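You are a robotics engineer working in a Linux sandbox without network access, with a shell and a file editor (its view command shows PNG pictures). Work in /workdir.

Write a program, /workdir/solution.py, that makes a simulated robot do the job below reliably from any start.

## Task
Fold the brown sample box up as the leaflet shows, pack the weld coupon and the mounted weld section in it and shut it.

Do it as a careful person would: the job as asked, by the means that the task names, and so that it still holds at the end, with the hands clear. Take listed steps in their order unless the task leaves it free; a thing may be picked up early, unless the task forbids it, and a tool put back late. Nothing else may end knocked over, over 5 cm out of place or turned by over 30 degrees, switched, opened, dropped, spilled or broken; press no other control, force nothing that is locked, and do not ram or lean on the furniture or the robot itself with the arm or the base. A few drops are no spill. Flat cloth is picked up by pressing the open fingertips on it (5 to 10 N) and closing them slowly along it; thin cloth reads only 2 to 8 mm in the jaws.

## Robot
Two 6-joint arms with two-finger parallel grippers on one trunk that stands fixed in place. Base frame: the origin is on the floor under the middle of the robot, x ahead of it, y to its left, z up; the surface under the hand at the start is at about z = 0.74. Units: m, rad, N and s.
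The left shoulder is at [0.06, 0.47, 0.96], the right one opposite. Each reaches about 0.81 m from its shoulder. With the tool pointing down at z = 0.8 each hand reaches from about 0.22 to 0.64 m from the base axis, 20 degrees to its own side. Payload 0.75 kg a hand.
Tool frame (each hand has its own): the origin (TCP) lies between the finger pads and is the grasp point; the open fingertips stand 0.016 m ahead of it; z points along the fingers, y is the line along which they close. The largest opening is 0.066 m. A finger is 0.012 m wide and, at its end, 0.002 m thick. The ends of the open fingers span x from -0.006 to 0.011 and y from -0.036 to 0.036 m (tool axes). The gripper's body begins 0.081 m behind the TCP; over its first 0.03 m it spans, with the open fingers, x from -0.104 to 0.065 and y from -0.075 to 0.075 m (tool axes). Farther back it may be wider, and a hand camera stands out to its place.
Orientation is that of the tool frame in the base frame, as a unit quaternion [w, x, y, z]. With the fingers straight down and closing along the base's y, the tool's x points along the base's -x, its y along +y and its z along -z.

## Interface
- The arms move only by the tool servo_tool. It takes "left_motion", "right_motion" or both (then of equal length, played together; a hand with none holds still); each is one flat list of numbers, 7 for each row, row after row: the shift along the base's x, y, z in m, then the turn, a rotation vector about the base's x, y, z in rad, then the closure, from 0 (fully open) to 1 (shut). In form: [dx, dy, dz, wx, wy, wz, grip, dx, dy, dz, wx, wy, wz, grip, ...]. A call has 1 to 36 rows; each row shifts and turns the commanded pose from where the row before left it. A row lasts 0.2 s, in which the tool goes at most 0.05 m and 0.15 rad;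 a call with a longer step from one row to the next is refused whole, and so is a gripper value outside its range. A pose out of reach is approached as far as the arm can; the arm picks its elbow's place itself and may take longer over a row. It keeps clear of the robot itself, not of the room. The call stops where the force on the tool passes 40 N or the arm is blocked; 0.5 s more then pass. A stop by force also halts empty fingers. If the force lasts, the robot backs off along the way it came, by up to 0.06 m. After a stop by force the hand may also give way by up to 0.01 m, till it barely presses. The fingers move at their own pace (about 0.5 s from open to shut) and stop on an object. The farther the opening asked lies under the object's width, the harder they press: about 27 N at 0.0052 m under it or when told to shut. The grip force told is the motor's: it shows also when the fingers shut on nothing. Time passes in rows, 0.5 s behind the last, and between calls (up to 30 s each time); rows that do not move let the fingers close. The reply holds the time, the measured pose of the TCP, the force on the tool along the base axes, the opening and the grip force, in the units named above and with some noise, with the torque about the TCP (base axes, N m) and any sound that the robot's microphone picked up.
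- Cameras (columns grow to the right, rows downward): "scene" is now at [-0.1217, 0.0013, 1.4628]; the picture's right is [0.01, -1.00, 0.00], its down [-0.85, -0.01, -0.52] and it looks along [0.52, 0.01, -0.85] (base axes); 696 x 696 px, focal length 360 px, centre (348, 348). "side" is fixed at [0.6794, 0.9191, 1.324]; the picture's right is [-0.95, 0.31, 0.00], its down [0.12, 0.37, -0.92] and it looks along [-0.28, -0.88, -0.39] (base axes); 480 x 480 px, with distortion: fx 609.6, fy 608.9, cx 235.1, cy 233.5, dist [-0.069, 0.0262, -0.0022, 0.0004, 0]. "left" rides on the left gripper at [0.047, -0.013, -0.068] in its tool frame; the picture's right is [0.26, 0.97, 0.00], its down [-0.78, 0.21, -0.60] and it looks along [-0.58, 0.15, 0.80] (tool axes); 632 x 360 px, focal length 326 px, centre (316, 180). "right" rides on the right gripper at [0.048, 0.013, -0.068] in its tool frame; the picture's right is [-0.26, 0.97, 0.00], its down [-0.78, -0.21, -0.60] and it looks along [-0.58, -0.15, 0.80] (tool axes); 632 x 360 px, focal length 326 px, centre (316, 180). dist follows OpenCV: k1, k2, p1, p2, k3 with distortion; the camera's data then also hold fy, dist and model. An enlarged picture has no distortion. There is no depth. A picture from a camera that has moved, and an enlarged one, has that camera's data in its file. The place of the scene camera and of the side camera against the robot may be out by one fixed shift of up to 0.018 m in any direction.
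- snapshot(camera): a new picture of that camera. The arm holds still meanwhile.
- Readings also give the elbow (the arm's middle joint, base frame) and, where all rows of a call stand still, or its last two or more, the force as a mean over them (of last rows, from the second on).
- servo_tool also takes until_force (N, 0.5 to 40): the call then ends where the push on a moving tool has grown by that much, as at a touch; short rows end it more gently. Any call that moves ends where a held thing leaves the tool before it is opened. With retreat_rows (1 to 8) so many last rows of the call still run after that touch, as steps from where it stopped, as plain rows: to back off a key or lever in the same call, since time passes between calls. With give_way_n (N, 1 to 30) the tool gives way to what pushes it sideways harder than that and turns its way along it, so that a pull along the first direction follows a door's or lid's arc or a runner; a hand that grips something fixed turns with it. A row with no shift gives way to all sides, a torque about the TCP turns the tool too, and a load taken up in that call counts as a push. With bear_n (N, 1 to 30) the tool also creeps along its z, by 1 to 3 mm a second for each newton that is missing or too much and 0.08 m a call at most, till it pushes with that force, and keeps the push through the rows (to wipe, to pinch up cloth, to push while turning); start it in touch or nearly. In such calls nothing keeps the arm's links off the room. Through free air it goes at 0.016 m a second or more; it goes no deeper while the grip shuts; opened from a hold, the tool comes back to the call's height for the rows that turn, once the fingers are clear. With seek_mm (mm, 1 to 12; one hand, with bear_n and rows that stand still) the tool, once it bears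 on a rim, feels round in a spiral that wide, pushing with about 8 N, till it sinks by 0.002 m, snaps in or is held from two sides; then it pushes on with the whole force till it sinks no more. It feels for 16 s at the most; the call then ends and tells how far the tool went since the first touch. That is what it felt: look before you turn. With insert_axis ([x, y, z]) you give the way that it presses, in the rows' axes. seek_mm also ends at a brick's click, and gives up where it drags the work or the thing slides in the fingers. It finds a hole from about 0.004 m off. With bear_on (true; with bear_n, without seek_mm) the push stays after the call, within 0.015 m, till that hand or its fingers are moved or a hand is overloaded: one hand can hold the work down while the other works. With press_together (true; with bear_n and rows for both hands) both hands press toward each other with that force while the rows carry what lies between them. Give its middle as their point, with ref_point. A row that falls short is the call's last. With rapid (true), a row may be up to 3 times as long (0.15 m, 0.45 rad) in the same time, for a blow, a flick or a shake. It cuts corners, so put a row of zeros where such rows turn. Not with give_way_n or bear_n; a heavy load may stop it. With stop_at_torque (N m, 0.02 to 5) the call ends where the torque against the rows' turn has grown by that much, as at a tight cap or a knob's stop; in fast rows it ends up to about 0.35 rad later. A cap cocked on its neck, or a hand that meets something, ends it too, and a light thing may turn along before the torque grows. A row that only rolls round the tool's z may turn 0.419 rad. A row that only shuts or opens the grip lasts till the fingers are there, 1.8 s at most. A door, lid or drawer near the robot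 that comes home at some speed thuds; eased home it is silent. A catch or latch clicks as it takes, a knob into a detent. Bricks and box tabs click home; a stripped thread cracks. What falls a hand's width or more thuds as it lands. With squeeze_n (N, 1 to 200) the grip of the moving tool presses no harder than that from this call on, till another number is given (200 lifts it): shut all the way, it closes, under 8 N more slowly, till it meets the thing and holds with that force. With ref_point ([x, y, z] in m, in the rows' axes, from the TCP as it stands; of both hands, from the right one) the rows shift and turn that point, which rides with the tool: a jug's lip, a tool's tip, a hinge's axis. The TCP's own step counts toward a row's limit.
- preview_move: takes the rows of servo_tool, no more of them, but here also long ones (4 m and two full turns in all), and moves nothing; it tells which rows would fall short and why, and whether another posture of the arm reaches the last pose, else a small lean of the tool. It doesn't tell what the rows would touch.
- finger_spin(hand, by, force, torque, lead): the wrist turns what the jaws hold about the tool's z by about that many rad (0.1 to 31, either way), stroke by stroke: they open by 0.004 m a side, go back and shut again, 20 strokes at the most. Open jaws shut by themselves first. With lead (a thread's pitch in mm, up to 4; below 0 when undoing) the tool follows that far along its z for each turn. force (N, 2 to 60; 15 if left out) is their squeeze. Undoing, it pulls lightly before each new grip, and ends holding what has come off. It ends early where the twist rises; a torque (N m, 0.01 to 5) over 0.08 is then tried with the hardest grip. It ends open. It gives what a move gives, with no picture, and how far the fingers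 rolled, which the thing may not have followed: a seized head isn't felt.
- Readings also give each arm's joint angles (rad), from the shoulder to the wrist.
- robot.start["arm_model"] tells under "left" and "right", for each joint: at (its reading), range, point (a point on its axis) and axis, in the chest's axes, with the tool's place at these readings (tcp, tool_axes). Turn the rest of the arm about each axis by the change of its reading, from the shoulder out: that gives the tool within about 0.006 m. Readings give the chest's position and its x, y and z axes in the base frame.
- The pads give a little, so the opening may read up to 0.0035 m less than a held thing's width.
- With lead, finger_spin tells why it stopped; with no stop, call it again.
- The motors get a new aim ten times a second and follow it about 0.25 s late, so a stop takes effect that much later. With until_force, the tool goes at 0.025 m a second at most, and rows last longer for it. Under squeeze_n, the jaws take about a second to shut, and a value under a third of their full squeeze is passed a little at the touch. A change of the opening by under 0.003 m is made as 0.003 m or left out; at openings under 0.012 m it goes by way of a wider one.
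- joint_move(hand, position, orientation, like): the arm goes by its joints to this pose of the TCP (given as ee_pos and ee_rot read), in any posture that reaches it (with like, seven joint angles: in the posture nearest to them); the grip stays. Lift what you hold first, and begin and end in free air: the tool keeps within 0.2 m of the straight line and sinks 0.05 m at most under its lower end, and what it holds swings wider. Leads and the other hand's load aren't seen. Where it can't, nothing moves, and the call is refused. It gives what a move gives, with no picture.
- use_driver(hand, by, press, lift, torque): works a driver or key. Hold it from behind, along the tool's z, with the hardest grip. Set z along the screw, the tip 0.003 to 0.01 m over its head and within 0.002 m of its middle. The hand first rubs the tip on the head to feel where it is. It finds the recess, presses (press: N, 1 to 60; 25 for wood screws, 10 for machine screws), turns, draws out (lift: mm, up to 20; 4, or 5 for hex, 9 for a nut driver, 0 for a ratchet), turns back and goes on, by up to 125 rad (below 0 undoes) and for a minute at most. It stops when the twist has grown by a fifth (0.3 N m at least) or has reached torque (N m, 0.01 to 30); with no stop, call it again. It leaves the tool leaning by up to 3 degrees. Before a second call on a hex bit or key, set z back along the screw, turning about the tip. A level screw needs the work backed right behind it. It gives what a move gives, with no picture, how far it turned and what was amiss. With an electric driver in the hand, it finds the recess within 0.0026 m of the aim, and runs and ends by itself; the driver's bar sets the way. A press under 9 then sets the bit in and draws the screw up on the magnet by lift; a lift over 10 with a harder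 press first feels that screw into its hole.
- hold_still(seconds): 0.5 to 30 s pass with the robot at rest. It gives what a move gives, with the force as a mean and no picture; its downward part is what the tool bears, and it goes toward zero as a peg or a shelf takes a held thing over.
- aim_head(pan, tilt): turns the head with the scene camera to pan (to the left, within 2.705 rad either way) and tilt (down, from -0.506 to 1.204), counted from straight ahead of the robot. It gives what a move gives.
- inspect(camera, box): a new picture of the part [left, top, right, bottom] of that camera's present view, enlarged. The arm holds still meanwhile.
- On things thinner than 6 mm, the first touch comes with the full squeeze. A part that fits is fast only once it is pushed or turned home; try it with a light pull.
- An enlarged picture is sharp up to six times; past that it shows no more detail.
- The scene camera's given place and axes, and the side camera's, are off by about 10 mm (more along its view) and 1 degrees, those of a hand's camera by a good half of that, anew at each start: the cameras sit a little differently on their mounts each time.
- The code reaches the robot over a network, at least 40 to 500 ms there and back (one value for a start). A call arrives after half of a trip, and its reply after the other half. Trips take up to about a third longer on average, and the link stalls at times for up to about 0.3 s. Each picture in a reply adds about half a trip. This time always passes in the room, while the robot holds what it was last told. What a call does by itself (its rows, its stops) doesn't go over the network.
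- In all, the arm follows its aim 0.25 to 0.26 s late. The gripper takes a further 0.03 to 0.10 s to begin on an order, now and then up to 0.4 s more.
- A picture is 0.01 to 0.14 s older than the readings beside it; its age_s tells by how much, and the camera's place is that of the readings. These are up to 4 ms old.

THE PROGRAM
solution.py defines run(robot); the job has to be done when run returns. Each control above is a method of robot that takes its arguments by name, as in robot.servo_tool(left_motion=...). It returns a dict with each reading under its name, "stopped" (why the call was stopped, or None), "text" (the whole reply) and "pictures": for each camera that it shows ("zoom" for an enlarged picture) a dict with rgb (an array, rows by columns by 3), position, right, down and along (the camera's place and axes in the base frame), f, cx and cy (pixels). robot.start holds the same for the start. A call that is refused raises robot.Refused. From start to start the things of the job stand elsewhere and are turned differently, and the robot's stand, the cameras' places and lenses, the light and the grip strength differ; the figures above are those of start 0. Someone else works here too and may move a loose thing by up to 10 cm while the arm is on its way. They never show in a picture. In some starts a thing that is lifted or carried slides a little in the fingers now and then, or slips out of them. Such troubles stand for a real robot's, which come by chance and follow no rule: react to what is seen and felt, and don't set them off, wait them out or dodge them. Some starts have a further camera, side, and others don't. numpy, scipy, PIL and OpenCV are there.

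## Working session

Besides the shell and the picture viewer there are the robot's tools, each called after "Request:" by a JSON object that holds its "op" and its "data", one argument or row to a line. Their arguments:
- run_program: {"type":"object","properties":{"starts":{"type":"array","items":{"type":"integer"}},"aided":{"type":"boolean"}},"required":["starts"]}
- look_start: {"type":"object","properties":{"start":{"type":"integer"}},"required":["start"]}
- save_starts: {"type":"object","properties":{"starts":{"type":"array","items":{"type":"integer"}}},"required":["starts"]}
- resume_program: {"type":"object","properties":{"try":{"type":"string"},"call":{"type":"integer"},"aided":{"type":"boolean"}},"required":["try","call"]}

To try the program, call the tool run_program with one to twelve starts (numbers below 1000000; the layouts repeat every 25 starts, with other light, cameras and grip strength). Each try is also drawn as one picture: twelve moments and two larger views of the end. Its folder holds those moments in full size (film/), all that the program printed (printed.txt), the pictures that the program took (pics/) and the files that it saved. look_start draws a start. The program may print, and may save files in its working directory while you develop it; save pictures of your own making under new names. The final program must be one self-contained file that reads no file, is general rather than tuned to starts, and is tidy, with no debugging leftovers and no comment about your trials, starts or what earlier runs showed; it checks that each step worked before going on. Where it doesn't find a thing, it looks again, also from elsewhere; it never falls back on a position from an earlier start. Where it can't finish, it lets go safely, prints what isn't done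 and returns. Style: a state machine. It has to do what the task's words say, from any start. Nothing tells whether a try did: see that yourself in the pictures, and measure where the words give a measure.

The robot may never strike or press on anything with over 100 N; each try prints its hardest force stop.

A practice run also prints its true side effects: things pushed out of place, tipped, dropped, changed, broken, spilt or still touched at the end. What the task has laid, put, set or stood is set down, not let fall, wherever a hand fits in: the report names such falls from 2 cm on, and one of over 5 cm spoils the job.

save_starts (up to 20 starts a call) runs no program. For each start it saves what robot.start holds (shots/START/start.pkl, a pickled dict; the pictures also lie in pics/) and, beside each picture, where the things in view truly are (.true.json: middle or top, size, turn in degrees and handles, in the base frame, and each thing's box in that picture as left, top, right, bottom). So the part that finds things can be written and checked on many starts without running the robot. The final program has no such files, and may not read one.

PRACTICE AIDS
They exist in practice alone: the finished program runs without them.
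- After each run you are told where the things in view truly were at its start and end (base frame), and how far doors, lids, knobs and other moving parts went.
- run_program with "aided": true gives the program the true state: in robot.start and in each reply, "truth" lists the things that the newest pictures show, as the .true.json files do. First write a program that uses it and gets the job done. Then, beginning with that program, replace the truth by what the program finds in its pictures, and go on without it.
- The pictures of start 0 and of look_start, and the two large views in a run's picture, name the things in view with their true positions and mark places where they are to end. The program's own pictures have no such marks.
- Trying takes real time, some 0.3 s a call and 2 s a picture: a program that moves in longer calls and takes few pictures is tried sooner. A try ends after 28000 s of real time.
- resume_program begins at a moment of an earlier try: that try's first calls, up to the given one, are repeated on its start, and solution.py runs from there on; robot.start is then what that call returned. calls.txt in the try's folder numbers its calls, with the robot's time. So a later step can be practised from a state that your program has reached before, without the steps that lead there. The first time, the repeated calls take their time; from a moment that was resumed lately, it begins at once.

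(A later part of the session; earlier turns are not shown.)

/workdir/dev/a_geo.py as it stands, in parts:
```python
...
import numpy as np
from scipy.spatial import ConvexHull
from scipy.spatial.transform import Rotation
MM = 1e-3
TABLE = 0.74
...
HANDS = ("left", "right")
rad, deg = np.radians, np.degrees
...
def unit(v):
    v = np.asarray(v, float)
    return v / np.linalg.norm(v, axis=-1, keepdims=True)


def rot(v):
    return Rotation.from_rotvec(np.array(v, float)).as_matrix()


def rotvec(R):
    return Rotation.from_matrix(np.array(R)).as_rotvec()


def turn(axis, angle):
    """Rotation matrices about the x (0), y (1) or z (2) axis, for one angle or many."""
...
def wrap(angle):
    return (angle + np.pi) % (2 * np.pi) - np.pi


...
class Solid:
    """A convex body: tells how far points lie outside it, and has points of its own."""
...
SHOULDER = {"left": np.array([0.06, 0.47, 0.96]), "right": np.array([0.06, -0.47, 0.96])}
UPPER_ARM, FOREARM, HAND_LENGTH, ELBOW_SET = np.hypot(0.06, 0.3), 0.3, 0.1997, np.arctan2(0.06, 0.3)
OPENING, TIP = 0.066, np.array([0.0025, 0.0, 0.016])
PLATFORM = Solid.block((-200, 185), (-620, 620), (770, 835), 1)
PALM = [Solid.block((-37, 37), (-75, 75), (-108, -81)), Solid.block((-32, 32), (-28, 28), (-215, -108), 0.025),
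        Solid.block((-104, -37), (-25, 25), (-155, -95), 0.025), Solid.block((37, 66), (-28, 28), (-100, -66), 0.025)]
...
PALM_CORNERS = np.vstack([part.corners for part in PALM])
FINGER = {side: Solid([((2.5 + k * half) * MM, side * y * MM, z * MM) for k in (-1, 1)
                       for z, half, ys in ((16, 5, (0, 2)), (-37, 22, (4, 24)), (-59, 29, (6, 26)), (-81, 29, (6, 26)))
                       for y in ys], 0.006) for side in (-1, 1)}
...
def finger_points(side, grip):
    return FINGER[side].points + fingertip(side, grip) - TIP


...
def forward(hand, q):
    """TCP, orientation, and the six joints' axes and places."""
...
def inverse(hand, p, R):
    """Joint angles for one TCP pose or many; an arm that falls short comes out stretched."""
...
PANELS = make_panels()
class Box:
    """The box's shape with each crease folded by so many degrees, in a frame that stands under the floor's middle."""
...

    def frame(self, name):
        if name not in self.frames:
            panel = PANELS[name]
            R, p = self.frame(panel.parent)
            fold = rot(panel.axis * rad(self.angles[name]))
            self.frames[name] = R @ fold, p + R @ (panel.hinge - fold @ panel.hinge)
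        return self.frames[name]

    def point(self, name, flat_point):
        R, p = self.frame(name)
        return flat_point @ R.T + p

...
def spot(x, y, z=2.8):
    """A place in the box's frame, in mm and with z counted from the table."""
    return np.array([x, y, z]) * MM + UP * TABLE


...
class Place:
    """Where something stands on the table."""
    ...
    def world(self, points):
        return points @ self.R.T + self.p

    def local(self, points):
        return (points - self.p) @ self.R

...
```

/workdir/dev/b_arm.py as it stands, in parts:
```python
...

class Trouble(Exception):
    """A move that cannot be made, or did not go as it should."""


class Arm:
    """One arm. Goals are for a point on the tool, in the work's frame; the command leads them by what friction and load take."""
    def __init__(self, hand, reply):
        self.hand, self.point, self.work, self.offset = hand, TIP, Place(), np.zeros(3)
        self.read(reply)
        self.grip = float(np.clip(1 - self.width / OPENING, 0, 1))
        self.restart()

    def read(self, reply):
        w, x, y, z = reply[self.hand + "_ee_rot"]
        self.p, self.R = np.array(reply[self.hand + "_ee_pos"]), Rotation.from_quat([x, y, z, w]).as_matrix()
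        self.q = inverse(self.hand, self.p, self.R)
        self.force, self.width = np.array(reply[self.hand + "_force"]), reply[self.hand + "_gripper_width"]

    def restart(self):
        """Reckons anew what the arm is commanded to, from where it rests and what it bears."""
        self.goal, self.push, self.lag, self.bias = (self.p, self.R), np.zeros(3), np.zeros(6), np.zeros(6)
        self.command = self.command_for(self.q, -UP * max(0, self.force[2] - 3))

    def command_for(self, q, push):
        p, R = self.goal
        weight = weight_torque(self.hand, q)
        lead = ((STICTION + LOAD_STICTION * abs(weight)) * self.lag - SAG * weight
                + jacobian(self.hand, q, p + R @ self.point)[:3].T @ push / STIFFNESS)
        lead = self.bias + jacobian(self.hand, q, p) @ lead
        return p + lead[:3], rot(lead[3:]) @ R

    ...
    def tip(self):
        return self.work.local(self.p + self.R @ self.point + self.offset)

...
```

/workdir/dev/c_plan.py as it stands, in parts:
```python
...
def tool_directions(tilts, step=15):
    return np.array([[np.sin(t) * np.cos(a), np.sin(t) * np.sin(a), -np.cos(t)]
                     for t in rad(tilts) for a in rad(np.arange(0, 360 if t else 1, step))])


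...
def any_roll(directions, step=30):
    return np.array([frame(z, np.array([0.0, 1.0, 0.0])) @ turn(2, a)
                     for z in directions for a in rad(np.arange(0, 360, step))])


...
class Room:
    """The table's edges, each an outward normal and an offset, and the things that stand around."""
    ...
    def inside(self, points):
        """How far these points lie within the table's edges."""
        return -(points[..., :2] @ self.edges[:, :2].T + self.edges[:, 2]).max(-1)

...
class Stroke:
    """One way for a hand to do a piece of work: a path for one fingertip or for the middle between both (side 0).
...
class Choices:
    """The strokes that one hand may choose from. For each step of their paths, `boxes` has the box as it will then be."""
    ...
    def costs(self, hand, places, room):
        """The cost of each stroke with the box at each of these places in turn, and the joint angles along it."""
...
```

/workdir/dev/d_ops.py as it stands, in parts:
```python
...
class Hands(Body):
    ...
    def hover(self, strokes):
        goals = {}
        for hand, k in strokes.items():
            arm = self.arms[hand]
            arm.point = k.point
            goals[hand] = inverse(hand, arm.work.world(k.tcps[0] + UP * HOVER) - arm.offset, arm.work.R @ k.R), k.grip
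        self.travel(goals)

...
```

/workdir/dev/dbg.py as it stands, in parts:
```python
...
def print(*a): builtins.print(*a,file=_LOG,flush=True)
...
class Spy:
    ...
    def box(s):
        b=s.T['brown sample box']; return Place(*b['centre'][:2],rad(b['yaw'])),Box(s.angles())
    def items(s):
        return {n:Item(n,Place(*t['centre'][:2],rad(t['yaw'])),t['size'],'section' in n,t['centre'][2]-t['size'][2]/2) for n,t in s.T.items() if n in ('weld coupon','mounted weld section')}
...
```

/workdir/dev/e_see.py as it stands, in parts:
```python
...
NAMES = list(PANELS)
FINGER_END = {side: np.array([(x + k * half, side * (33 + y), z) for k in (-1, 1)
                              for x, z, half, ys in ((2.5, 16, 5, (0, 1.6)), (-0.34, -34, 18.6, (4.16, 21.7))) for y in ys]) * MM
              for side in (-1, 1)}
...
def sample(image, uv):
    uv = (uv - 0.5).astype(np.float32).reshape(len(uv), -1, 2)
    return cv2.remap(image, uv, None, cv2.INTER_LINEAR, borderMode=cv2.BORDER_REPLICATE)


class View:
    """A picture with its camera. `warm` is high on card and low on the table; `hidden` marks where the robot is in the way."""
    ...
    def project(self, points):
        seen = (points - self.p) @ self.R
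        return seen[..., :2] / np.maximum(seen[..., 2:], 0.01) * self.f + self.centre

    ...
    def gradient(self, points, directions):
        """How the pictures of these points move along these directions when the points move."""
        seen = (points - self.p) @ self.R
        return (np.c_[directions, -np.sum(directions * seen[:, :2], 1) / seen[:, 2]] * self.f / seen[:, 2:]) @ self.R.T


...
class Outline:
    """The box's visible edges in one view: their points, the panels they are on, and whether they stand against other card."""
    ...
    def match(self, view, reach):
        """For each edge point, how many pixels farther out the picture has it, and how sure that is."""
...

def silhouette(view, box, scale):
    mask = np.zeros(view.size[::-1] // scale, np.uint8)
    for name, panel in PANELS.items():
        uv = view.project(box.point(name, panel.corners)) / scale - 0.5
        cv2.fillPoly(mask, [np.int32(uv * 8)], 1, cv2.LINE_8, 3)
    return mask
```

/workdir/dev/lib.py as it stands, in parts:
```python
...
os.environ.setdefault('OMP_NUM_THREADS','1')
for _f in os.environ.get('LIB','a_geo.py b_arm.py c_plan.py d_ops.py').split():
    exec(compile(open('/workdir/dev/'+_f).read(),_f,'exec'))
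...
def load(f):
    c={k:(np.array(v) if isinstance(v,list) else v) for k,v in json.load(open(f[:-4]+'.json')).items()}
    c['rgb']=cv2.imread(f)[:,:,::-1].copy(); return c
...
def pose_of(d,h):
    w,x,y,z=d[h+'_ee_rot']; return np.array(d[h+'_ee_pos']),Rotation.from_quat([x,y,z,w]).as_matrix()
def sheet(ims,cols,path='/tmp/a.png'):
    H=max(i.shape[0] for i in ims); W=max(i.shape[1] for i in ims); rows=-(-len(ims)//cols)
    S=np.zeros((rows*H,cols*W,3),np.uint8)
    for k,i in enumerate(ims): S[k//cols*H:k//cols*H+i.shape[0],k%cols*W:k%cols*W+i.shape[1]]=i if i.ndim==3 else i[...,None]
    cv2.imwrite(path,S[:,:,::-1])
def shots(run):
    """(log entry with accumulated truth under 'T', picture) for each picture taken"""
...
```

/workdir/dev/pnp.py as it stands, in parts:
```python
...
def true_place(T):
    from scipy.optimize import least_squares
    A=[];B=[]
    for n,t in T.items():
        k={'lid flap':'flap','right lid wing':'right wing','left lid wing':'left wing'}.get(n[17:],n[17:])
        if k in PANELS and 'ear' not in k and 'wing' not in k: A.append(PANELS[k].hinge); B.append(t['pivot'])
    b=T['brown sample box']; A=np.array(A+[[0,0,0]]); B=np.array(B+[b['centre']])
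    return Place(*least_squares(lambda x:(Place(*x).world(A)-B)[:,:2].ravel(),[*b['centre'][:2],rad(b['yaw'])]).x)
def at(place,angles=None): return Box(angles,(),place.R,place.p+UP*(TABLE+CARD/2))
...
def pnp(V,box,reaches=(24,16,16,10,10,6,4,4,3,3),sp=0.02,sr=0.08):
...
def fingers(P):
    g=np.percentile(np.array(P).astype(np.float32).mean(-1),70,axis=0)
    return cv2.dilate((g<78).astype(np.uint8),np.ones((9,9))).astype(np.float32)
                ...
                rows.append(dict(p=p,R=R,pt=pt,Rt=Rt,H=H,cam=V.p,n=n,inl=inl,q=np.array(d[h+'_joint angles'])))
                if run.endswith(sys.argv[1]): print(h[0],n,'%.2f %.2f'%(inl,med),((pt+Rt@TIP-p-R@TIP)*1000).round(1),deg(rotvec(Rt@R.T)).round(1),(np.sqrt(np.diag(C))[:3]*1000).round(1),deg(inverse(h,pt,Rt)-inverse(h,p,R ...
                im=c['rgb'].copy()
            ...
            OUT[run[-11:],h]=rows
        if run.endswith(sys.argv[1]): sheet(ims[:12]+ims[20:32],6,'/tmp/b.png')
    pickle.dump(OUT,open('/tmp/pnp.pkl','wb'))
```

View /tmp/a.png

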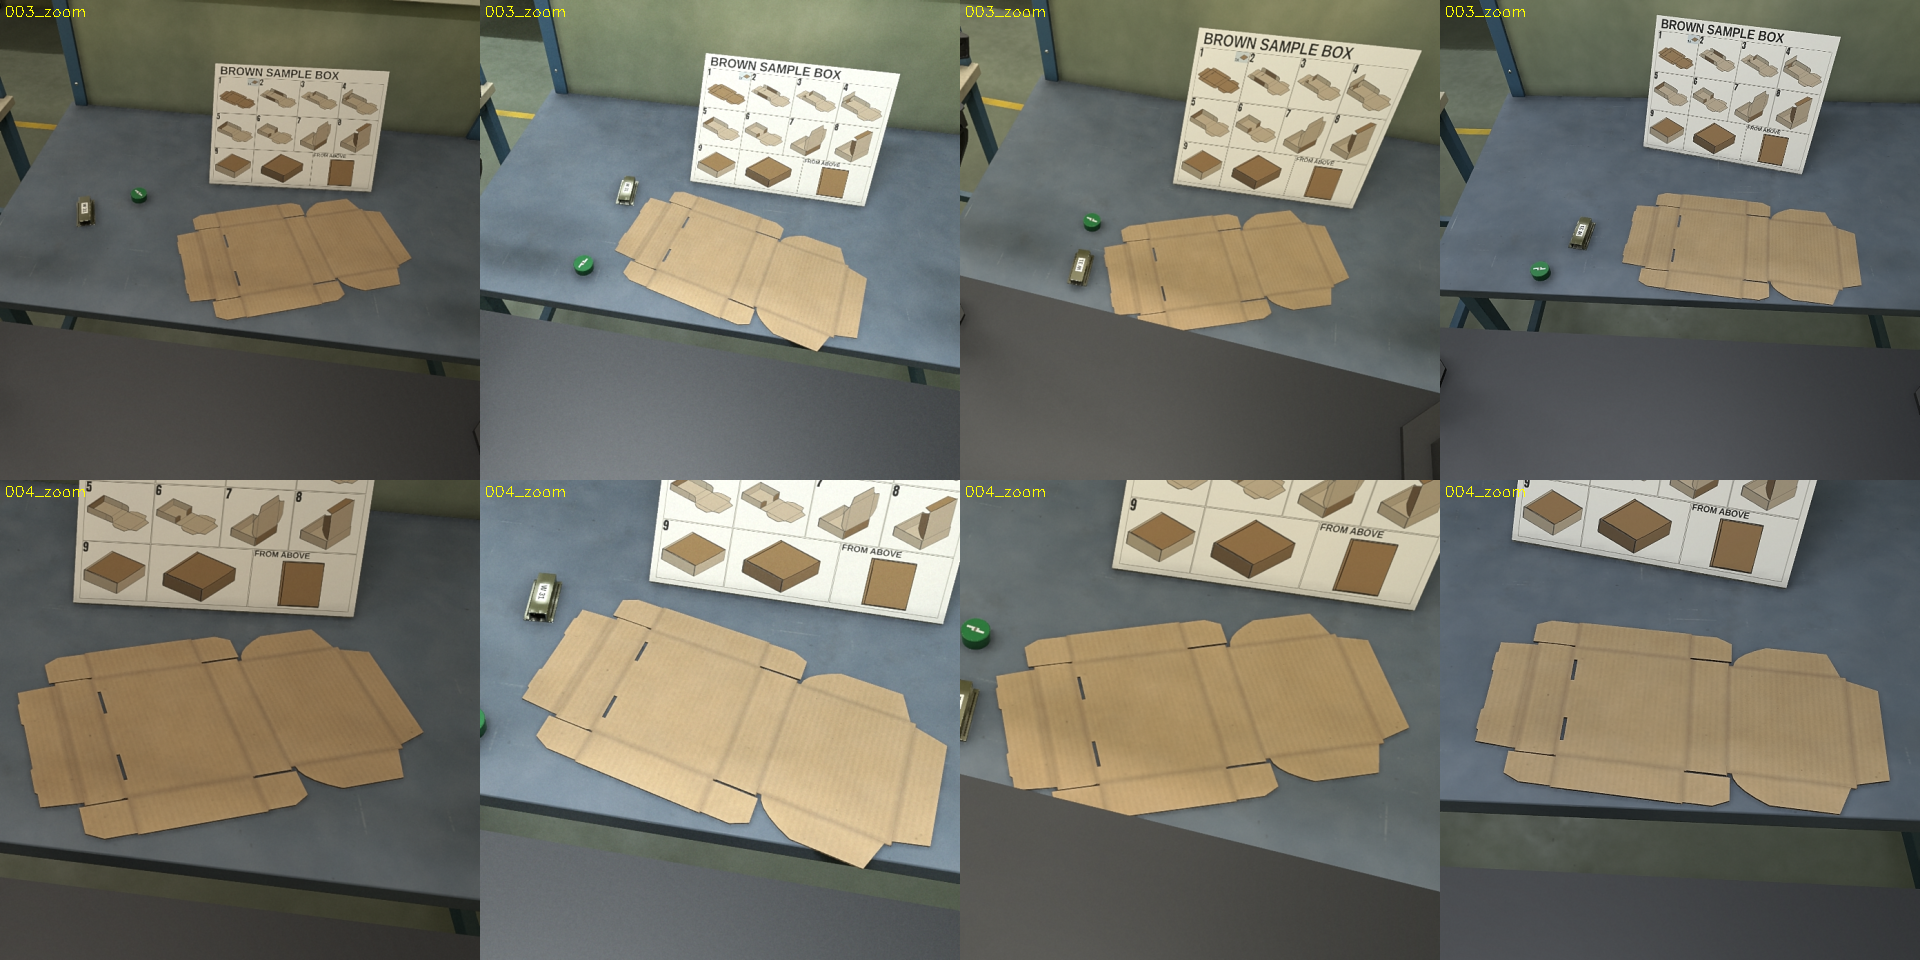

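```bash
cd /workdir/dev; cat > /tmp/t.py <<'E'
import os; os.environ['LIB']='a_geo.py b_arm.py e_see.py'
exec(open('/workdir/dev/lib.py').read())
V=View(load('/workdir/shots/2/pics/000_scene.png'))
uv=V.project(np.array([[0.4,0.3,0.74],[0.44,-0.08,0.74],[0.6,-0.5,0.74]])); print(uv,sample(V.rgb,uv)[:,0],[V.rgb[int(v),int(u)] for u,v in uv],cv2.__version__,sample(V.rgb,uv).shape)
print(sample(V.warm,uv),[V.warm[int(v),int(u)] for u,v in uv])
g=np.array([(x,y,0.74) for x in np.arange(0.3,0.6,0.01) for y in np.arange(-0.45,0.4,0.01)]); uv=V.project(g)
print(np.percentile(sample(V.warm,uv),[5,15,25,50,75,95]))
E
python3 /tmp/t.py
```

```text
[[281.539 395.025]
 [397.142 397.207]
 [515.904 372.703]] [[ 80.493  85.197  86.373]
 [121.046  97.454  65.578]
 [ 68.416  73.06   73.225]] [array([80.922, 85.488, 86.583], dtype=float32), array([120.22 ,  96.658,  64.932], dtype=float32), array([68.475, 73.184, 73.336], dtype=float32)] 4.12.0 (3, 1, 3)
[[-0.021]
 [ 0.177]
 [-0.02 ]] [np.float32(-0.020001195), np.float32(0.17731453), np.float32(-0.019838743)]
[-0.022 -0.02  -0.018  0.003  0.169  0.176]
```

```bash
cd /workdir/dev; cat > f_room.py <<'E'


# ---------------------------------------------------------------- finding things

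LEAFLET = np.array([(x, y, TABLE + z) for x in (-0.21, 0.21) for y, z in ((0, 0), (0.08, 0.265), (0.1, 0.265), (0.193, 0))])
NEARBY = np.array([(x, y, TABLE) for x in (0.24, 0.85) for y in (-0.62, 0.55)])


def cover(mask, view, points, value=1):
    """Paints the picture of a convex body."""
    points = points[(points - view.p) @ view.R[:, 2] > 0.03]
    if len(points) > 2:
        cv2.fillConvexPoly(mask, cv2.convexHull(np.int32(np.clip(view.project(points), -4000, 4000))), value)
    return mask


def hide_robot(view, arms):
    cube = np.array(list(product((-1, 1), repeat=3)))
    cover(view.hidden, view, PLATFORM.corners * [0.9, 1, 1] + [0.02, 0, 0])
    for hand, arm in arms.items():
        joints = forward(hand, arm.q)[3][1:4]
        hand_parts = [part.corners for part in PALM] + [finger_points(side, arm.grip) for side in (-1, 1)]
        for points, radius in [(joints[:2], 0.04), (joints[1:], 0.04)] + [(part @ arm.R.T + arm.p, 0.007) for part in hand_parts]:
            cover(view.hidden, view, (points[:, None] + cube * radius).reshape(-1, 3))


class Plane:
    """A view laid out flat on a level plane, with rows along the base's x and columns along its y."""

    def __init__(self, view, height=TABLE, cell=0.004, corners=((0.1, -0.9), (1.0, 0.8))):
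        self.cell, self.origin = cell, np.array(corners[0], float)
        self.xy = np.stack(np.meshgrid(*(np.arange(a, b, cell) for a, b in zip(*corners)), indexing="ij"), -1)
        uv = view.project(np.dstack([self.xy, np.full(self.xy.shape[:2], height)]))
        self.rgb, self.warm, self.light = (sample(image, uv) for image in (view.rgb, view.warm, view.light))
        self.known = (sample(view.hidden, uv) < 0.01) & ((uv > 1) & (uv < view.size - 1)).all(-1)

    def stencil(self, polygons, yaw, radius):
        mask = np.zeros((2 * radius + 1,) * 2, np.uint8)
        for corners in polygons:
            cells = np.array(corners)[:, :2] @ turn(2, yaw)[:2, :2].T / self.cell + radius
            cv2.fillPoly(mask, [np.int32(cells[:, ::-1] * 8)], 1, cv2.LINE_8, 3)
        return mask.astype(np.float32)

    def search(self, layers, yaws):
        """The place where each layer's polygons, with their weights, best cover that layer's map; and the score there."""
        radius = int(max(np.linalg.norm(np.array(c)[:, :2], axis=1).max() for _, _, polygons in layers for c in polygons) / self.cell) + 1
        best = (-np.inf, None)
        for yaw in yaws:
            score = sum(cv2.filter2D((image * self.known).astype(np.float32), -1, weight * stencil / stencil.sum(), borderType=cv2.BORDER_CONSTANT)
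                        for image, weight, polygons in layers for stencil in [self.stencil(polygons, yaw, radius)])
            cell = np.unravel_index(score.argmax(), score.shape)
            if score[cell] > best[0]:
                best = (score[cell], Place(*self.xy[cell], yaw))
        return best


def rectangle(xs, ys):
    return [(xs[0], ys[0]), (xs[1], ys[0]), (xs[1], ys[1]), (xs[0], ys[1])]


class Colours:
    """The table's and the card's colour in one camera, taken from the cool and the warm end of what lies near the robot."""

    def __init__(self, plane):
        near = plane.known & (abs(plane.xy - [0.45, -0.05]) < [0.18, 0.4]).all(-1)
        low, high = np.percentile(plane.warm[near], (15, 93))
        self.table, self.card = (np.median(plane.rgb[near & (abs(plane.warm - end) < 0.02)], 0) for end in (low, high))
        self.low, self.span = low, high - low

    def warmth(self, picture):
        """0 on the table and 1 on card."""
        return (picture.warm - self.low) / self.span

    def green(self, picture):
        rgb = picture.rgb / self.table
        return (2 * rgb[..., 1] - rgb[..., 0] - rgb[..., 2]) / (rgb.sum(-1) + 0.3)

    def bright(self, picture):
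        return picture.light - np.log(self.table.sum() + 30)

    def on_table(self, picture):
        return (abs(self.warmth(picture)) < 0.16) & (abs(self.green(picture)) < 0.025) & (abs(self.bright(picture) + 0.05) < 0.36)

    def on_card(self, picture):
        return (self.warmth(picture) > 0.65) & (self.green(picture) < 0.04) & (self.bright(picture) > -0.6)


def find_blank(plane, colours):
    """The places at which the flat blank may lie, one for each way round."""
    card = colours.on_card(plane) - 1.0 * colours.on_table(plane) - 0.4 * ~colours.on_card(plane)
    shape = [(card, 1, [panel.corners for panel in PANELS.values()])]
    score, place = plane.search(shape, rad(np.arange(0, 360, 5)))
    return score, [plane.search(shape, place.yaw + rad(np.arange(-4, 5, 2) + way))[1] for way in (0, 180)]


def find_leaflet(plane, colours):
    white = 1.0 * ((colours.bright(plane) > 0.3) & (colours.warmth(plane) < 0.75))
    table = colours.on_table(plane) - white
    layers = [(white - colours.on_table(plane), 1, [rectangle((-0.21, 0.21), (0, 0.014))]),
              (white - colours.on_table(plane), 0.5, [rectangle((-0.21, 0.21), (0, 0.1))]),
              (table, 1, [rectangle((-0.21, 0.21), (-0.018, -0.004))])]
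    score, place = plane.search(layers, rad(np.arange(-170, -10, 3)))
    return plane.search(layers, place.yaw + rad(np.arange(-2, 3)))


def find_table(plane, colours, place):
    """The edges of that piece of table top which has the box on it."""
    top = cv2.morphologyEx(np.uint8(colours.on_table(plane) & plane.known), cv2.MORPH_OPEN, np.ones((9, 9)))
    labels = cv2.connectedComponents(top)[1]
    near = np.linalg.norm(plane.xy - place.p[:2], axis=-1) < 0.3
    points = plane.xy[np.isin(labels, labels[near & (top > 0)])].astype(np.float32)
    return ConvexHull(cv2.approxPolyDP(cv2.convexHull(points), 0.008, True)[:, 0]).equations
E
cat > t_room.py <<'E'
import os; os.environ['LIB']='a_geo.py b_arm.py c_plan.py e_see.py f_room.py'
exec(open('/workdir/dev/lib.py').read())
import time
ims=[]; ROOMS={}
for s in range(25):
    st=pickle.load(open(f'/workdir/shots/{s}/start.pkl','rb')); V=View(st['pictures']['scene']); T={}
    for f in glob.glob(f'/workdir/shots/{s}/pics/*.true.json'):
        for t in json.load(open(f))['things']: T[t['name']]=t
    t0=time.process_time(); hide_robot(V,{h:Arm(h,st) for h in HANDS}); P=Plane(V); C=Colours(P)
    sc,pls=find_blank(P,C); ls,lp=find_leaflet(P,C); E=find_table(P,C,pls[0]); b=T['brown sample box']
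    print(s,'%.2f %.2f'%(sc,ls),'span %.2f'%C.span,((pls[0].p-b['centre'])[:2]*1000).round(),round(deg(wrap(pls[0].yaw-rad(b['yaw'])))),(lp.p[:2]*1000).round(),round(deg(lp.yaw)),len(E),'%.1fs'%(time.process_time()-t0))
    im=np.clip(P.rgb*(0.6+0.7*P.known[...,None]),0,255).astype(np.uint8); im[C.on_table(P)&P.known,2]=200
    px=lambda p:np.int32(((np.array(p)[:,:2]-P.origin)/P.cell)[:,::-1])
    for p in PANELS.values(): cv2.polylines(im,[px(pls[0].world(p.corners))],True,(255,0,0))
    cv2.polylines(im,[px(lp.world(LEAFLET[[0,3,7,4]]))],True,(255,0,255))
    ins=np.uint8(Room(E).inside(P.xy)>0); cv2.drawContours(im,cv2.findContours(ins,0,1)[0],-1,(0,255,0))
    im=im[::-1,::-1][:,20:400].copy(); cv2.putText(im,str(s),(4,20),0,0.7,(255,255,0),2); ims.append(im); ROOMS[s]=(E,(*lp.p[:2],lp.yaw),T)
sheet(ims,5,'/tmp/b.png'); pickle.dump(ROOMS,open('/workdir/dev/rooms.pkl','wb'))
E
python3 t_room.py
```

```text
0 0.87 1.28 span 0.18 [  0. -19.] 0 [ 496. -396.] -138 8 1.3s
1 0.88 1.36 span 0.19 [ 7. -4.] 1 [884. 148.] -172 8 1.3s
2 0.75 1.47 span 0.19 [ 8. 29.] 0 [860. 116.] -172 7 1.4s
3 0.82 1.29 span 0.20 [ 25. -19.] 0 [900. 192.] -172 8 1.4s
4 0.95 1.50 span 0.20 [-13. -19.] 1 [672.  80.] -105 8 1.4s
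5 0.91 1.07 span 0.20 [42.  1.] -1 [980. 240.] -172 7 1.5s
6 0.75 1.06 span 0.20 [-3.  1.] -1 [776.  68.] -163 7 1.4s
7 0.75 1.26 span 0.20 [ 40. -35.] -1 [956. 312.] -171 8 1.4s
8 0.92 1.13 span 0.20 [25. 29.] 1 [876.  88.] -172 6 1.3s
9 0.93 1.11 span 0.19 [10. -7.] 1 [ 580. -372.] -138 7 1.3s
10 0.95 1.76 span 0.20 [-5.  0.] 0 [836. 272.] -168 8 1.3s
11 0.92 1.11 span 0.19 [  9. -13.] -2 [856. 108.] -172 6 1.4s
12 0.88 0.93 span 0.19 [-10.   0.] -1 [ 496. -380.] -133 8 1.2s
13 0.86 1.56 span 0.20 [ 32. -15.] 2 [900. 264.] -166 7 1.2s
14 0.71 1.40 span 0.19 [-5. 10.] 1 [ 612. -236.] -129 10 1.2s
15 0.79 1.69 span 0.18 [-15. -16.] -1 [828. 292.] -168 7 1.1s
16 0.85 1.63 span 0.20 [-14.   2.] 0 [884. 168.] -170 7 1.1s
17 0.76 1.58 span 0.19 [-9. -2.] 0 [ 552. -328.] -117 9 1.3s
18 0.92 1.44 span 0.19 [ 1. -2.] -1 [908. 228.] -172 7 1.1s
19 0.85 1.49 span 0.19 [39. 23.] -1 [884. 168.] -172 6 1.1s
20 0.77 1.20 span 0.19 [ 26. -12.] 2 [ 616. -284.] -125 10 1.2s
21 0.97 1.69 span 0.19 [23.  7.] 1 [840. 124.] -172 8 1.3s
22 0.60 1.05 span 0.19 [-8.  3.] 0 [612. -40.] -97 6 1.3s
23 0.92 0.87 span 0.19 [ 7. -6.] 1 [920. 324.] -90 6 1.4s
24 0.88 0.90 span 0.20 [16. -2.] 1 [764. -68.] -103 7 1.3s
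```

View /tmp/b.png

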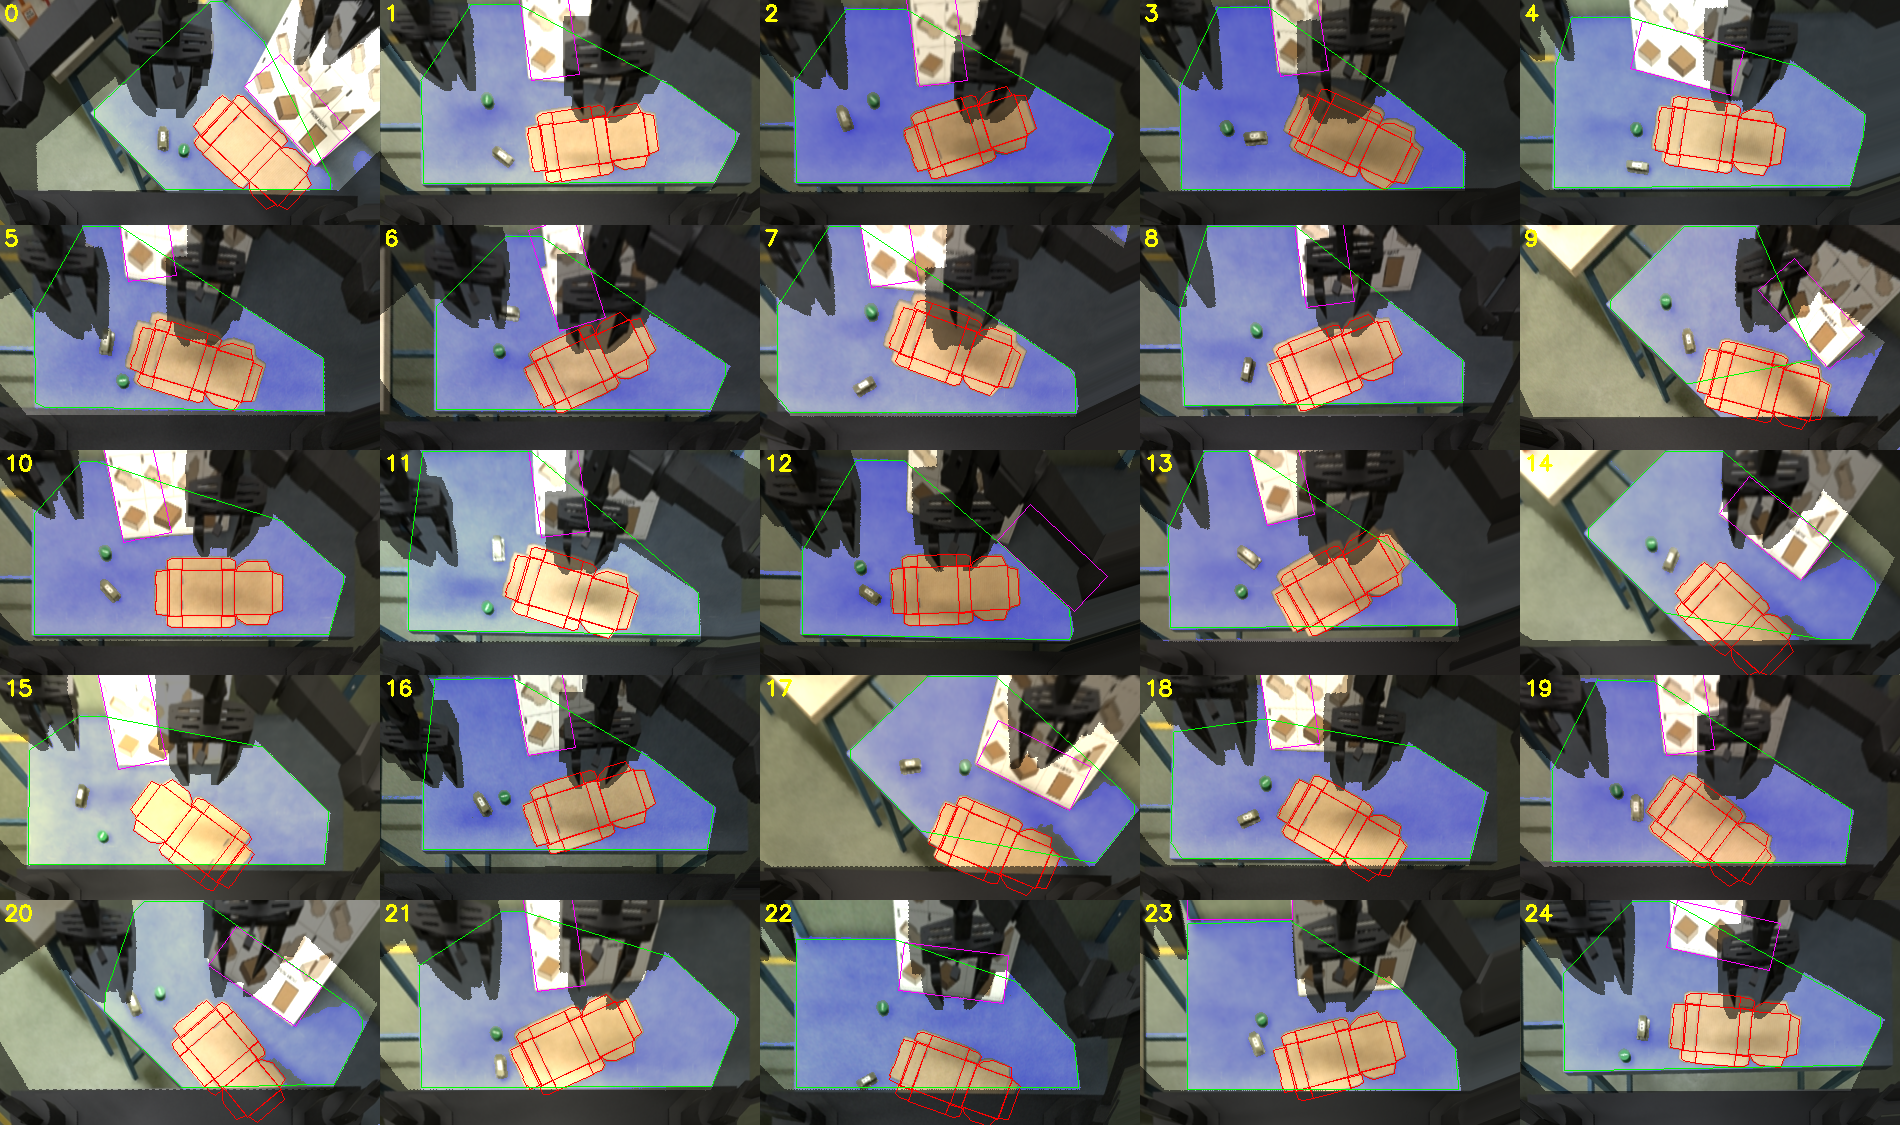

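```bash
cd /workdir/dev; python3 - <<'E'
s=open('f_room.py').read()
s=s.replace("def search(self, layers, yaws):","def search(self, layers, yaws, allowed=lambda yaw: 1):")
s=s.replace("""                        for image, weight, polygons in layers for stencil in [self.stencil(polygons, yaw, radius)])
""","""                        for image, weight, polygons in layers for stencil in [self.stencil(polygons, yaw, radius)]) * allowed(yaw)
""")
s=s.replace("""    score, place = plane.search(layers, rad(np.arange(-170, -10, 3)))
    return plane.search(layers, place.yaw + rad(np.arange(-2, 3)))
""","""
    def facing(yaw):
        return unit(plane.xy) @ turn(2, yaw)[:2, 1] > 0.75

    place = plane.search(layers, rad(np.arange(-170, -10, 3)), facing)[1]
    return plane.search(layers, place.yaw + rad(np.arange(-2, 3)), facing)
""")
s=s[:s.index("def find_table")]+'''def find_table(plane, colours, place):
    """The edges of the table round the box: those sides of its outline beyond which the floor shows."""
    table = colours.on_table(plane) & plane.known
    top = cv2.morphologyEx(np.uint8(table), cv2.MORPH_OPEN, np.ones((7, 7)))
    labels = cv2.connectedComponents(top)[1]
    near = np.linalg.norm(plane.xy - place.p[:2], axis=-1) < 0.36
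    points = plane.xy[np.isin(labels, labels[near & (top > 0)])].astype(np.float32)
    floor = plane.known & ~table & (colours.warmth(plane) < 0.65) & (colours.bright(plane) < 0.25)
    edges = [(-1, 0, IN_SIGHT)]
    corners = cv2.approxPolyDP(cv2.convexHull(points), 0.008, True)[:, 0]
    for a, b in zip(corners, np.roll(corners, -1, 0)):
        out = unit((b - a)[::-1] * [1, -1])
        out = out * np.sign(out @ (a - corners.mean(0)))
        cells = np.clip(np.int32((np.linspace(a, b, 40) + out * 0.02 - plane.origin) / plane.cell), 0, np.array(floor.shape) - 1)
        if np.linalg.norm(b - a) > 0.15 and floor[tuple(cells.T)].mean() > 0.6:
            edges.append((*out, 0.008 - out @ a))
    return edges
'''
s=s.replace("NEARBY = np.array([(x, y, TABLE) for x in (0.24, 0.85)","IN_SIGHT = 0.235\nNEARBY = np.array([(x, y, TABLE) for x in (IN_SIGHT, 0.85)")
open('f_room.py','w').write(s)

s=open('b_arm.py').read()
s=s.replace('''class Trouble(Exception):''','''def truly(hand, faults, p, R):
    """Where the tool is when it reads this pose. The faults are those of the joints, the shoulder's place and lean, and the tool's."""
    q = inverse(hand, p, R)
    (p0, R0), (p1, R1) = forward(hand, q)[:2], forward(hand, q + faults[:6])[:2]
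    lean, R = rot([*faults[9:11], 0]), R1 @ R0.T @ R
    return SHOULDER[hand] + faults[6:9] + lean @ (p + p1 - p0 + R @ faults[11:14] - SHOULDER[hand]), lean @ R @ rot(faults[14:])


def as_read(hand, faults, p, R):
    read = p, R
    for _ in range(3):
        there, turned = truly(hand, faults, *read)
        read = read[0] + p - there, R @ turned.T @ read[1]
    return read


class Trouble(Exception):''')
s=s.replace("self.hand, self.point, self.work, self.offset = hand, TIP, Place(), np.zeros(3)","self.hand, self.point, self.work, self.faults = hand, TIP, Place(), np.zeros(17)")
s=s.replace("""        self.p, self.R = np.array(reply[self.hand + "_ee_pos"]), Rotation.from_quat([x, y, z, w]).as_matrix()
        self.q = inverse(self.hand, self.p, self.R)
""","""        self.reading = np.array(reply[self.hand + "_ee_pos"]), Rotation.from_quat([x, y, z, w]).as_matrix()
        self.p, self.R = truly(self.hand, self.faults, *self.reading)
        self.q = inverse(self.hand, *self.reading)
""")
s=s.replace('''    def restart(self):''','''    def calibrate(self, faults):
        self.goal = truly(self.hand, faults, *as_read(self.hand, self.faults, *self.goal))
        self.faults = faults
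        self.p, self.R = truly(self.hand, faults, *self.reading)

    def restart(self):''')
s=s.replace("""        p, R = self.goal
        weight =""","""        p, R = as_read(self.hand, self.faults, *self.goal)
        weight =""")
s=s.replace(" + self.offset","")
open('b_arm.py','w').write(s)
s=open('d_ops.py').read(); s=s.replace(" - arm.offset",""); open('d_ops.py','w').write(s)
s=open('a_geo.py').read()
s=s.replace("from scipy.spatial import ConvexHull","from scipy.optimize import least_squares\nfrom scipy.spatial import ConvexHull")
s=s.replace("""    def frame(self, name):
        if name not""","""    def at(self, place):
        \"\"\"The box in the base's frame.\"\"\"
        R, p = self.frames["floor"]
        return Box(self.angles, [place.world(points) for points in self.load], place.R @ R, place.world(p))

    def frame(self, name):
        if name not""")
open('a_geo.py','w').write(s)
E
cat > g_cal.py <<'E'


# ---------------------------------------------------------------- calibrating cameras and arms on the flat blank

MOUNT_SPREAD = np.r_[[0.007] * 3, [rad(0.45)] * 3]
SCENE_SPREAD = np.r_[[0.014] * 3, [rad(1.0)] * 3]
FAULT_SPREAD = np.r_[rad([0.8, 1.3, 1.2, 2.0, 2.0, 3.0]), 0.006, 0.003, 0.003, rad([0.5, 0.5]), [0.0008] * 3, [rad(0.2)] * 3]
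REPEATS_WITHIN = np.r_[[0.0004] * 3, [0.001] * 3]


def finger_mask(pictures):
    """The fingers are what stays dark in all of a hand camera's pictures."""
    grey = np.percentile([picture["rgb"].mean(2) for picture in pictures], 75, axis=0).astype(np.float32)
    grey = cv2.resize(grey, None, fx=2, fy=2)
    level = cv2.threshold(np.uint8(grey), 0, 1, cv2.THRESH_OTSU)[0]
    low, high = cv2.erode(grey, np.ones((15, 15))), cv2.dilate(grey, np.ones((15, 15)))
    return np.uint8(np.where((low < level) & (high > 1.6 * low + 5), grey < (low + high) / 2, grey < min(level, 0.55 * np.percentile(grey, 70))))


def fit_mount(view, reading, mask):
    """The hand camera's place and axes in the tool's frame, from the outline of the open fingers."""
    p, R = (view.p - reading[0]) @ reading[1], reading[1].T @ view.R
    contours = sorted(cv2.findContours(mask, cv2.RETR_EXTERNAL, cv2.CHAIN_APPROX_NONE)[0], key=cv2.contourArea)[-2:]
    outlines = {}
    for side, contour in zip((-1, 1), sorted(contours, key=lambda c: c[:, 0, 0].mean())):
        uv = (contour[:, 0] + 0.5) / 2
        off_tip = np.linalg.norm(uv - uv[np.argmax(uv @ [-side, -1])], axis=1)
        hull = ConvexHull(uv[off_tip < 150]).equations
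        outlines[side] = uv[(off_tip < 115) & ((uv @ hull[:, :2].T + hull[:, 2]).max(1) > -1.5)][::3]

    def misses(x):
        parts = [x / MOUNT_SPREAD]
        for side, uv in outlines.items():
            seen = (FINGER_END[side] - p - x[:3]) @ R @ rot(x[3:])
            hull = ConvexHull(seen[:, :2] / seen[:, 2:] * view.f + view.centre).equations
            parts.append((uv @ hull[:, :2].T + hull[:, 2]).max(1) + 0.25)
        return np.concatenate(parts)

    fit = least_squares(misses, np.zeros(6), loss="soft_l1", x_scale=MOUNT_SPREAD)
    if len(outlines) < 2 or np.median(abs(fit.fun)) > 0.7:
        raise Trouble("a hand camera does not show its fingers clearly")
    return p + fit.x[:3], R @ rot(fit.x[3:])


def shift_onto_card(view, box, card, reach, scale=4):
    """By how many pixels the picture has the box away from where it is expected, and how well it fits there."""
    small = cv2.resize((card * (1 - view.hidden)).astype(np.float32), tuple(view.size // scale), interpolation=cv2.INTER_AREA)
    score = cv2.matchTemplate(silhouette(view, box, scale, reach), small, cv2.TM_CCORR)
    row, column = np.unravel_index(score.argmax(), score.shape)
    return reach - scale * np.array([column, row]), score.max()


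def locate_camera(view, blank, reaches):
    """Moves the view's camera to where the blank's outline fits; returns how surely, and the share of the outline that fits."""
    moved, prior = np.zeros(6), np.diag(np.r_[[0.03] * 3, [0.08] * 3] ** -2.0)
    for reach in reaches:
        outline = Outline(view, blank)
        if len(outline.points) < 20:
            return np.zeros((6, 6)), 0
        miss, sure = outline.match(view, reach)
        G = view.gradient(outline.points, outline.normal)
        J = -np.c_[G, np.cross(outline.points - view.p, G)]
        step, information = robust_step(J, miss, sure * outline.free, max(0.7, reach / 4), prior, moved)
        moved, view.p, view.R = moved + step, view.p + step[:3], rot(step[3:]) @ view.R
    return information - prior, np.mean((abs(miss - J @ step) < 1.5)[outline.free] & (sure[outline.free] > 0.3))


class Sighting:
    """One view of the flat blank, and what it tells of its camera's pose in the blank's frame."""

    def __init__(self, view, hand=None, reading=None, mount=None):
        self.view, self.hand, self.reading, self.mount = view, hand, reading, mount
        self.given, self.weight, self.found = (view.p, view.R), np.zeros((6, 6)), (view.p, view.R)

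    def expected(self, x):
        if self.hand:
            p, R = truly(self.hand, faults_of(self.hand, x), *self.reading)
            p, R = p + R @ self.mount[0], R @ self.mount[1]
        else:
            p, R = self.given[0] + x[3:6], rot(x[6:9]) @ self.given[1]
        place = Place(*x[:3])
        return place.local(p), place.R.T @ R

    def measure(self, x, rough):
        view = self.view
        view.p, view.R = self.expected(x)
        if rough and self.hand:
            shift = shift_onto_card(view, Box(), np.clip((view.warm - 0.07) / 0.05, -1, 1), 96)[0]
            view.R = view.R @ rot([shift[1] / view.f, -shift[0] / view.f, 0])
        information, self.fits = locate_camera(view, Box(), (24, 16, 16, 10, 10, 6, 4, 3, 3) if rough else (6, 4, 3, 3))
        information = information * (self.fits > 0.6) + np.eye(6)
        self.weight = np.linalg.cholesky(np.linalg.inv(np.linalg.inv(information) + np.diag(REPEATS_WITHIN ** 2))).T
        self.found = view.p, view.R

    def misses(self, x):
        p, R = self.expected(x)
        return self.weight @ np.r_[p - self.found[0], rotvec(R @ self.found[1].T)]


def faults_of(hand, x):
    return x[9:].reshape(2, -1)[HANDS.index(hand)]


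def adjust(sightings, x):
    """The blank's place, the scene camera's fault and both arms' faults that agree best with all sightings."""
    spread = np.r_[1, 1, 1, SCENE_SPREAD, FAULT_SPREAD, FAULT_SPREAD]
    middle = np.r_[x[:3], np.zeros(len(x) - 3)]

    def misses(y):
        parts = [sighting.misses(y) for sighting in sightings]
        return np.concatenate([(y - middle) / spread, *(part / (1 + part @ part / 25) ** 0.35 for part in parts)])

    return least_squares(misses, x, x_scale=np.minimum(spread, 0.02), max_nfev=20).x


def viewpoints(hand, place, room, count=8):
    """Postures, as unlike each other as may be, from which this hand's camera has a good view of the blank."""
    camera, sight = np.array([0.047, 0.0, -0.068]), unit([-0.43, 0.15 if hand == "left" else -0.15, 0.9])
    strokes = []
    for R, y, height in product(any_roll(tool_directions((0, 15, 30, 42), 30)), (-90, 40, 190), (0.1, 0.16)):
        way = R @ sight
        if way[2] < -0.75:
            strokes.append(Stroke(R, 0, 0.0, [spot(0, y) + way * (height + R[2] @ camera) / way[2] + R @ (TIP - camera)]))
    choices = Choices(strokes, [Box()], ())
    cost, q = choices.costs(hand, [place], room)
    q = q[np.argsort(cost)[:max(count, np.sum(cost < 1.2))], 0, 0]
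    chosen = [q[0]]
    while len(chosen) < count:
        chosen.append(q[np.linalg.norm((q[:, None] - chosen) * [3, 3, 2, 1.5, 2, 1], axis=2).min(1).argmax()])
    return sorted(chosen, key=lambda joints: joints[5])
E
python3 - <<'E'
s=open('/workdir/dev/e_see.py').read()
s=s[:s.index("def silhouette")]+'''def silhouette(view, box, scale, border=0):
    mask = np.zeros((view.size[::-1] + 2 * border) // scale, np.uint8)
    for name, panel in PANELS.items():
        uv = (np.clip(view.project(box.point(name, panel.corners)), -4000, 4000) + border) / scale - 0.5
        cv2.fillPoly(mask, [np.int32(uv * 8)], 1, cv2.LINE_8, 3)
    return mask.astype(np.float32)


def robust_step(J, miss, sure, spread, prior, moved):
    """The change that takes away most of these misses while strays count little, and how surely it is known."""
    step = np.zeros(len(prior))
    for tolerance in (3, 1.5, 1, 1, 1):
        weight = sure / (1 + ((miss - J @ step) / (tolerance * spread)) ** 2) / spread ** 2
        information = J.T @ (J * weight[:, None]) + prior
        step = np.linalg.solve(information, J.T @ (weight * miss) - prior @ moved)
    return step, information
'''
s=s.replace("""np.array([(x + k * half, side * (33 + y), z) for k in (-1, 1)
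                              for x, z, half, ys in ((2.5,""","""np.array([(x + k * half, side * (33 + y), z) for k in (-1, 1)
                              for x, z, half, ys in ((3.4,""").replace("(-0.34, -34","(0.56, -34")
open('/workdir/dev/e_see.py','w').write(s)
s=open('/workdir/dev/a_geo.py').read()
s=s.replace("np.array([0.0025, 0.0, 0.016])","np.array([0.0034, 0.0, 0.016])").replace("""Solid([((2.5 + k * half) * MM, side * y * MM, z * MM) for k in (-1, 1)
                       for z, half, ys in ((16, 5, (0, 2)), (-37, 22, (4, 24)), (-59, 29, (6, 26)), (-81, 29, (6, 26)))""","""Solid([((x + k * half) * MM, side * y * MM, z * MM) for k in (-1, 1)
                       for x, z, half, ys in ((3.4, 16, 5, (0, 2)), (1, -37, 21, (4, 24)), (0, -59, 29, (6, 26)), (0, -81, 29, (6, 26)))""")
open('/workdir/dev/a_geo.py','w').write(s)
E
cat > t_cal.py <<'E'
import os; os.environ['LIB']='a_geo.py b_arm.py c_plan.py e_see.py f_room.py g_cal.py'
exec(open('/workdir/dev/lib.py').read())
import time
exec("def true_place"+open('/workdir/dev/pnp.py').read().split("def true_place")[1].split("def at(")[0])
OUT=pickle.load(open('/tmp/pnp.pkl','rb'))
for run in sorted(glob.glob('/workdir/runs/047_*')):
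    SH=shots(run); tp=true_place(SH[-1][0]['T']); t0=time.process_time()
    def scene(k):
        V=View(load(SH[k][1])); hide_robot(V,{h:Arm(h,SH[k][0]) for h in HANDS}); return V
    P=Plane(scene(1)); C=Colours(P); sc,pls=find_blank(P,C); x=np.r_[pls[0].p[:2],pls[0].yaw,np.zeros(40)]
    S=[Sighting(scene(2))]; S[0].measure(x,True); x=adjust(S,x); print(run[-7:],'scene fit %.2f'%S[0].fits,((x[:2]-tp.p[:2])*1000).round(1),round(deg(wrap(x[2]-tp.yaw)),1),(x[3:6]*1000).round(1),deg(x[6:9]).round(2))
    for h in HANDS:
        A=[(d,load(f)) for d,f in SH if h in f][:int(sys.argv[1])]; mask=finger_mask([c for d,c in A]); m=fit_mount(View(A[0][1]),pose_of(A[0][0],h),mask)
        for d,c in A:
            V=View(c); V.hidden=cv2.dilate(mask[::2,::2],np.ones((9,9))).astype(np.float32); S.append(Sighting(V,h,pose_of(d,h),m)); S[-1].measure(x,True)
    x=adjust(S,x)
    for s in S: s.measure(x,False)
    x=adjust(S,x); G=Place(*x[:3])
    print('  fits',np.array([s.fits for s in S]).round(1),'chi',np.array([np.linalg.norm(s.misses(x)) for s in S]).round(0),'%.1fs'%(time.process_time()-t0))
    print('  gauge',((x[:2]-tp.p[:2])*1000).round(1),round(deg(wrap(x[2]-tp.yaw)),1),(x[3:6]*1000).round(1),deg(x[6:9]).round(2))
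    for h in HANDS:
        E=[]
        for r in OUT[run[-11:],h][int(sys.argv[1]):16]:
            p,R=truly(h,faults_of(h,x),r['p'],r['R'])
            if np.trace(np.linalg.inv(r['H'])[:3,:3])<0.002**2: E.append(G.local(p+R@TIP)-tp.local(r['pt']+r['Rt']@[0.0025,0,0.016]))
        print('  ',h,len(E),(np.sqrt(np.mean(np.square(E),0))*1000).round(1),(abs(np.array(E)).max(0)*1000).round(1))
E
python3 t_cal.py 8
```

```text
start10 scene fit 0.98 [-3.3  3.9] -0.4 [-0.  -0.  -3.1] [ 0.2  -0.31  0.  ]
  fits [1.  1.  1.  1.  1.  1.  1.  1.  1.  1.  1.  1.  1.  1.  1.  0.9 1. ] chi [0. 4. 2. 3. 2. 2. 3. 2. 1. 2. 3. 2. 3. 2. 1. 2. 1.] 3.8s
  gauge [ 0.8 -3. ] -0.4 [ 4.1 -6.7 -3.1] [ 0.19 -0.31 -0.01]
   left 7 [0.9 0.5 0.8] [1.3 1.  1.2]
   right 5 [1.6 1.9 0.3] [2.6 2.8 0.5]
start13 scene fit 0.97 [-7.9  7.6] 0.0 [  0.   -0.  -24.7] [ 1.28  1.39 -0.  ]
  fits [1.  1.  1.  1.  0.9 0.9 1.  1.  0.8 0.8 1.  1.  1.  0.9 1.  1.  1. ] chi [ 0.  3.  2.  3.  1.  2.  3.  3. 10.  1.  2.  2.  2.  2.  2.  1.  3.] 3.9s
  gauge [4.1 0.6] -0.2 [ 12.1  -5.2 -24.7] [ 1.28  1.38 -0.2 ]
   left 5 [1.  2.  0.8] [1.6 3.3 1.4]
   right 4 [2.  1.6 2.2] [3.3 1.9 3.7]
_start2 scene fit 0.98 [13.  12.7] 0.6 [-0.   0.  -8.9] [-1.21 -0.71 -0.  ]
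  fits [1.  1.  1.  1.  1.  1.  1.  1.  0.9 1.  1.  1.  1.  1.  1.  1.  1. ] chi [0. 2. 1. 2. 2. 1. 1. 1. 1. 1. 1. 1. 1. 2. 3. 3. 1.] 3.9s
  gauge [-2.1  4.1] 0.5 [-15.   -8.   -8.9] [-1.21 -0.71 -0.05]
   left 7 [1.6 0.7 0.9] [2.6 1.3 1.4]
   right 6 [1.2 1.  1.2] [2.3 2.2 2.2]
start24 scene fit 0.97 [ 6.5 12.9] 0.6 [  0.   -0.  -14.3] [ 0.82 -0.19 -0.  ]
  fits [1.  0.9 1.  1.  1.  1.  1.  1.  1.  1.  1.  1.  1.  1.  1.  1.  1. ] chi [0. 2. 1. 2. 2. 2. 2. 3. 1. 1. 3. 2. 2. 3. 2. 1. 2.] 4.5s
  gauge [-2.8  2. ] -0.1 [ -8.5  -4.1 -14.2] [ 0.82 -0.2  -0.66]
   left 5 [0.9 1.3 0.7] [1.2 2.3 1.3]
   right 5 [2.3 1.2 1.7] [3.6 2.7 2.2]
```

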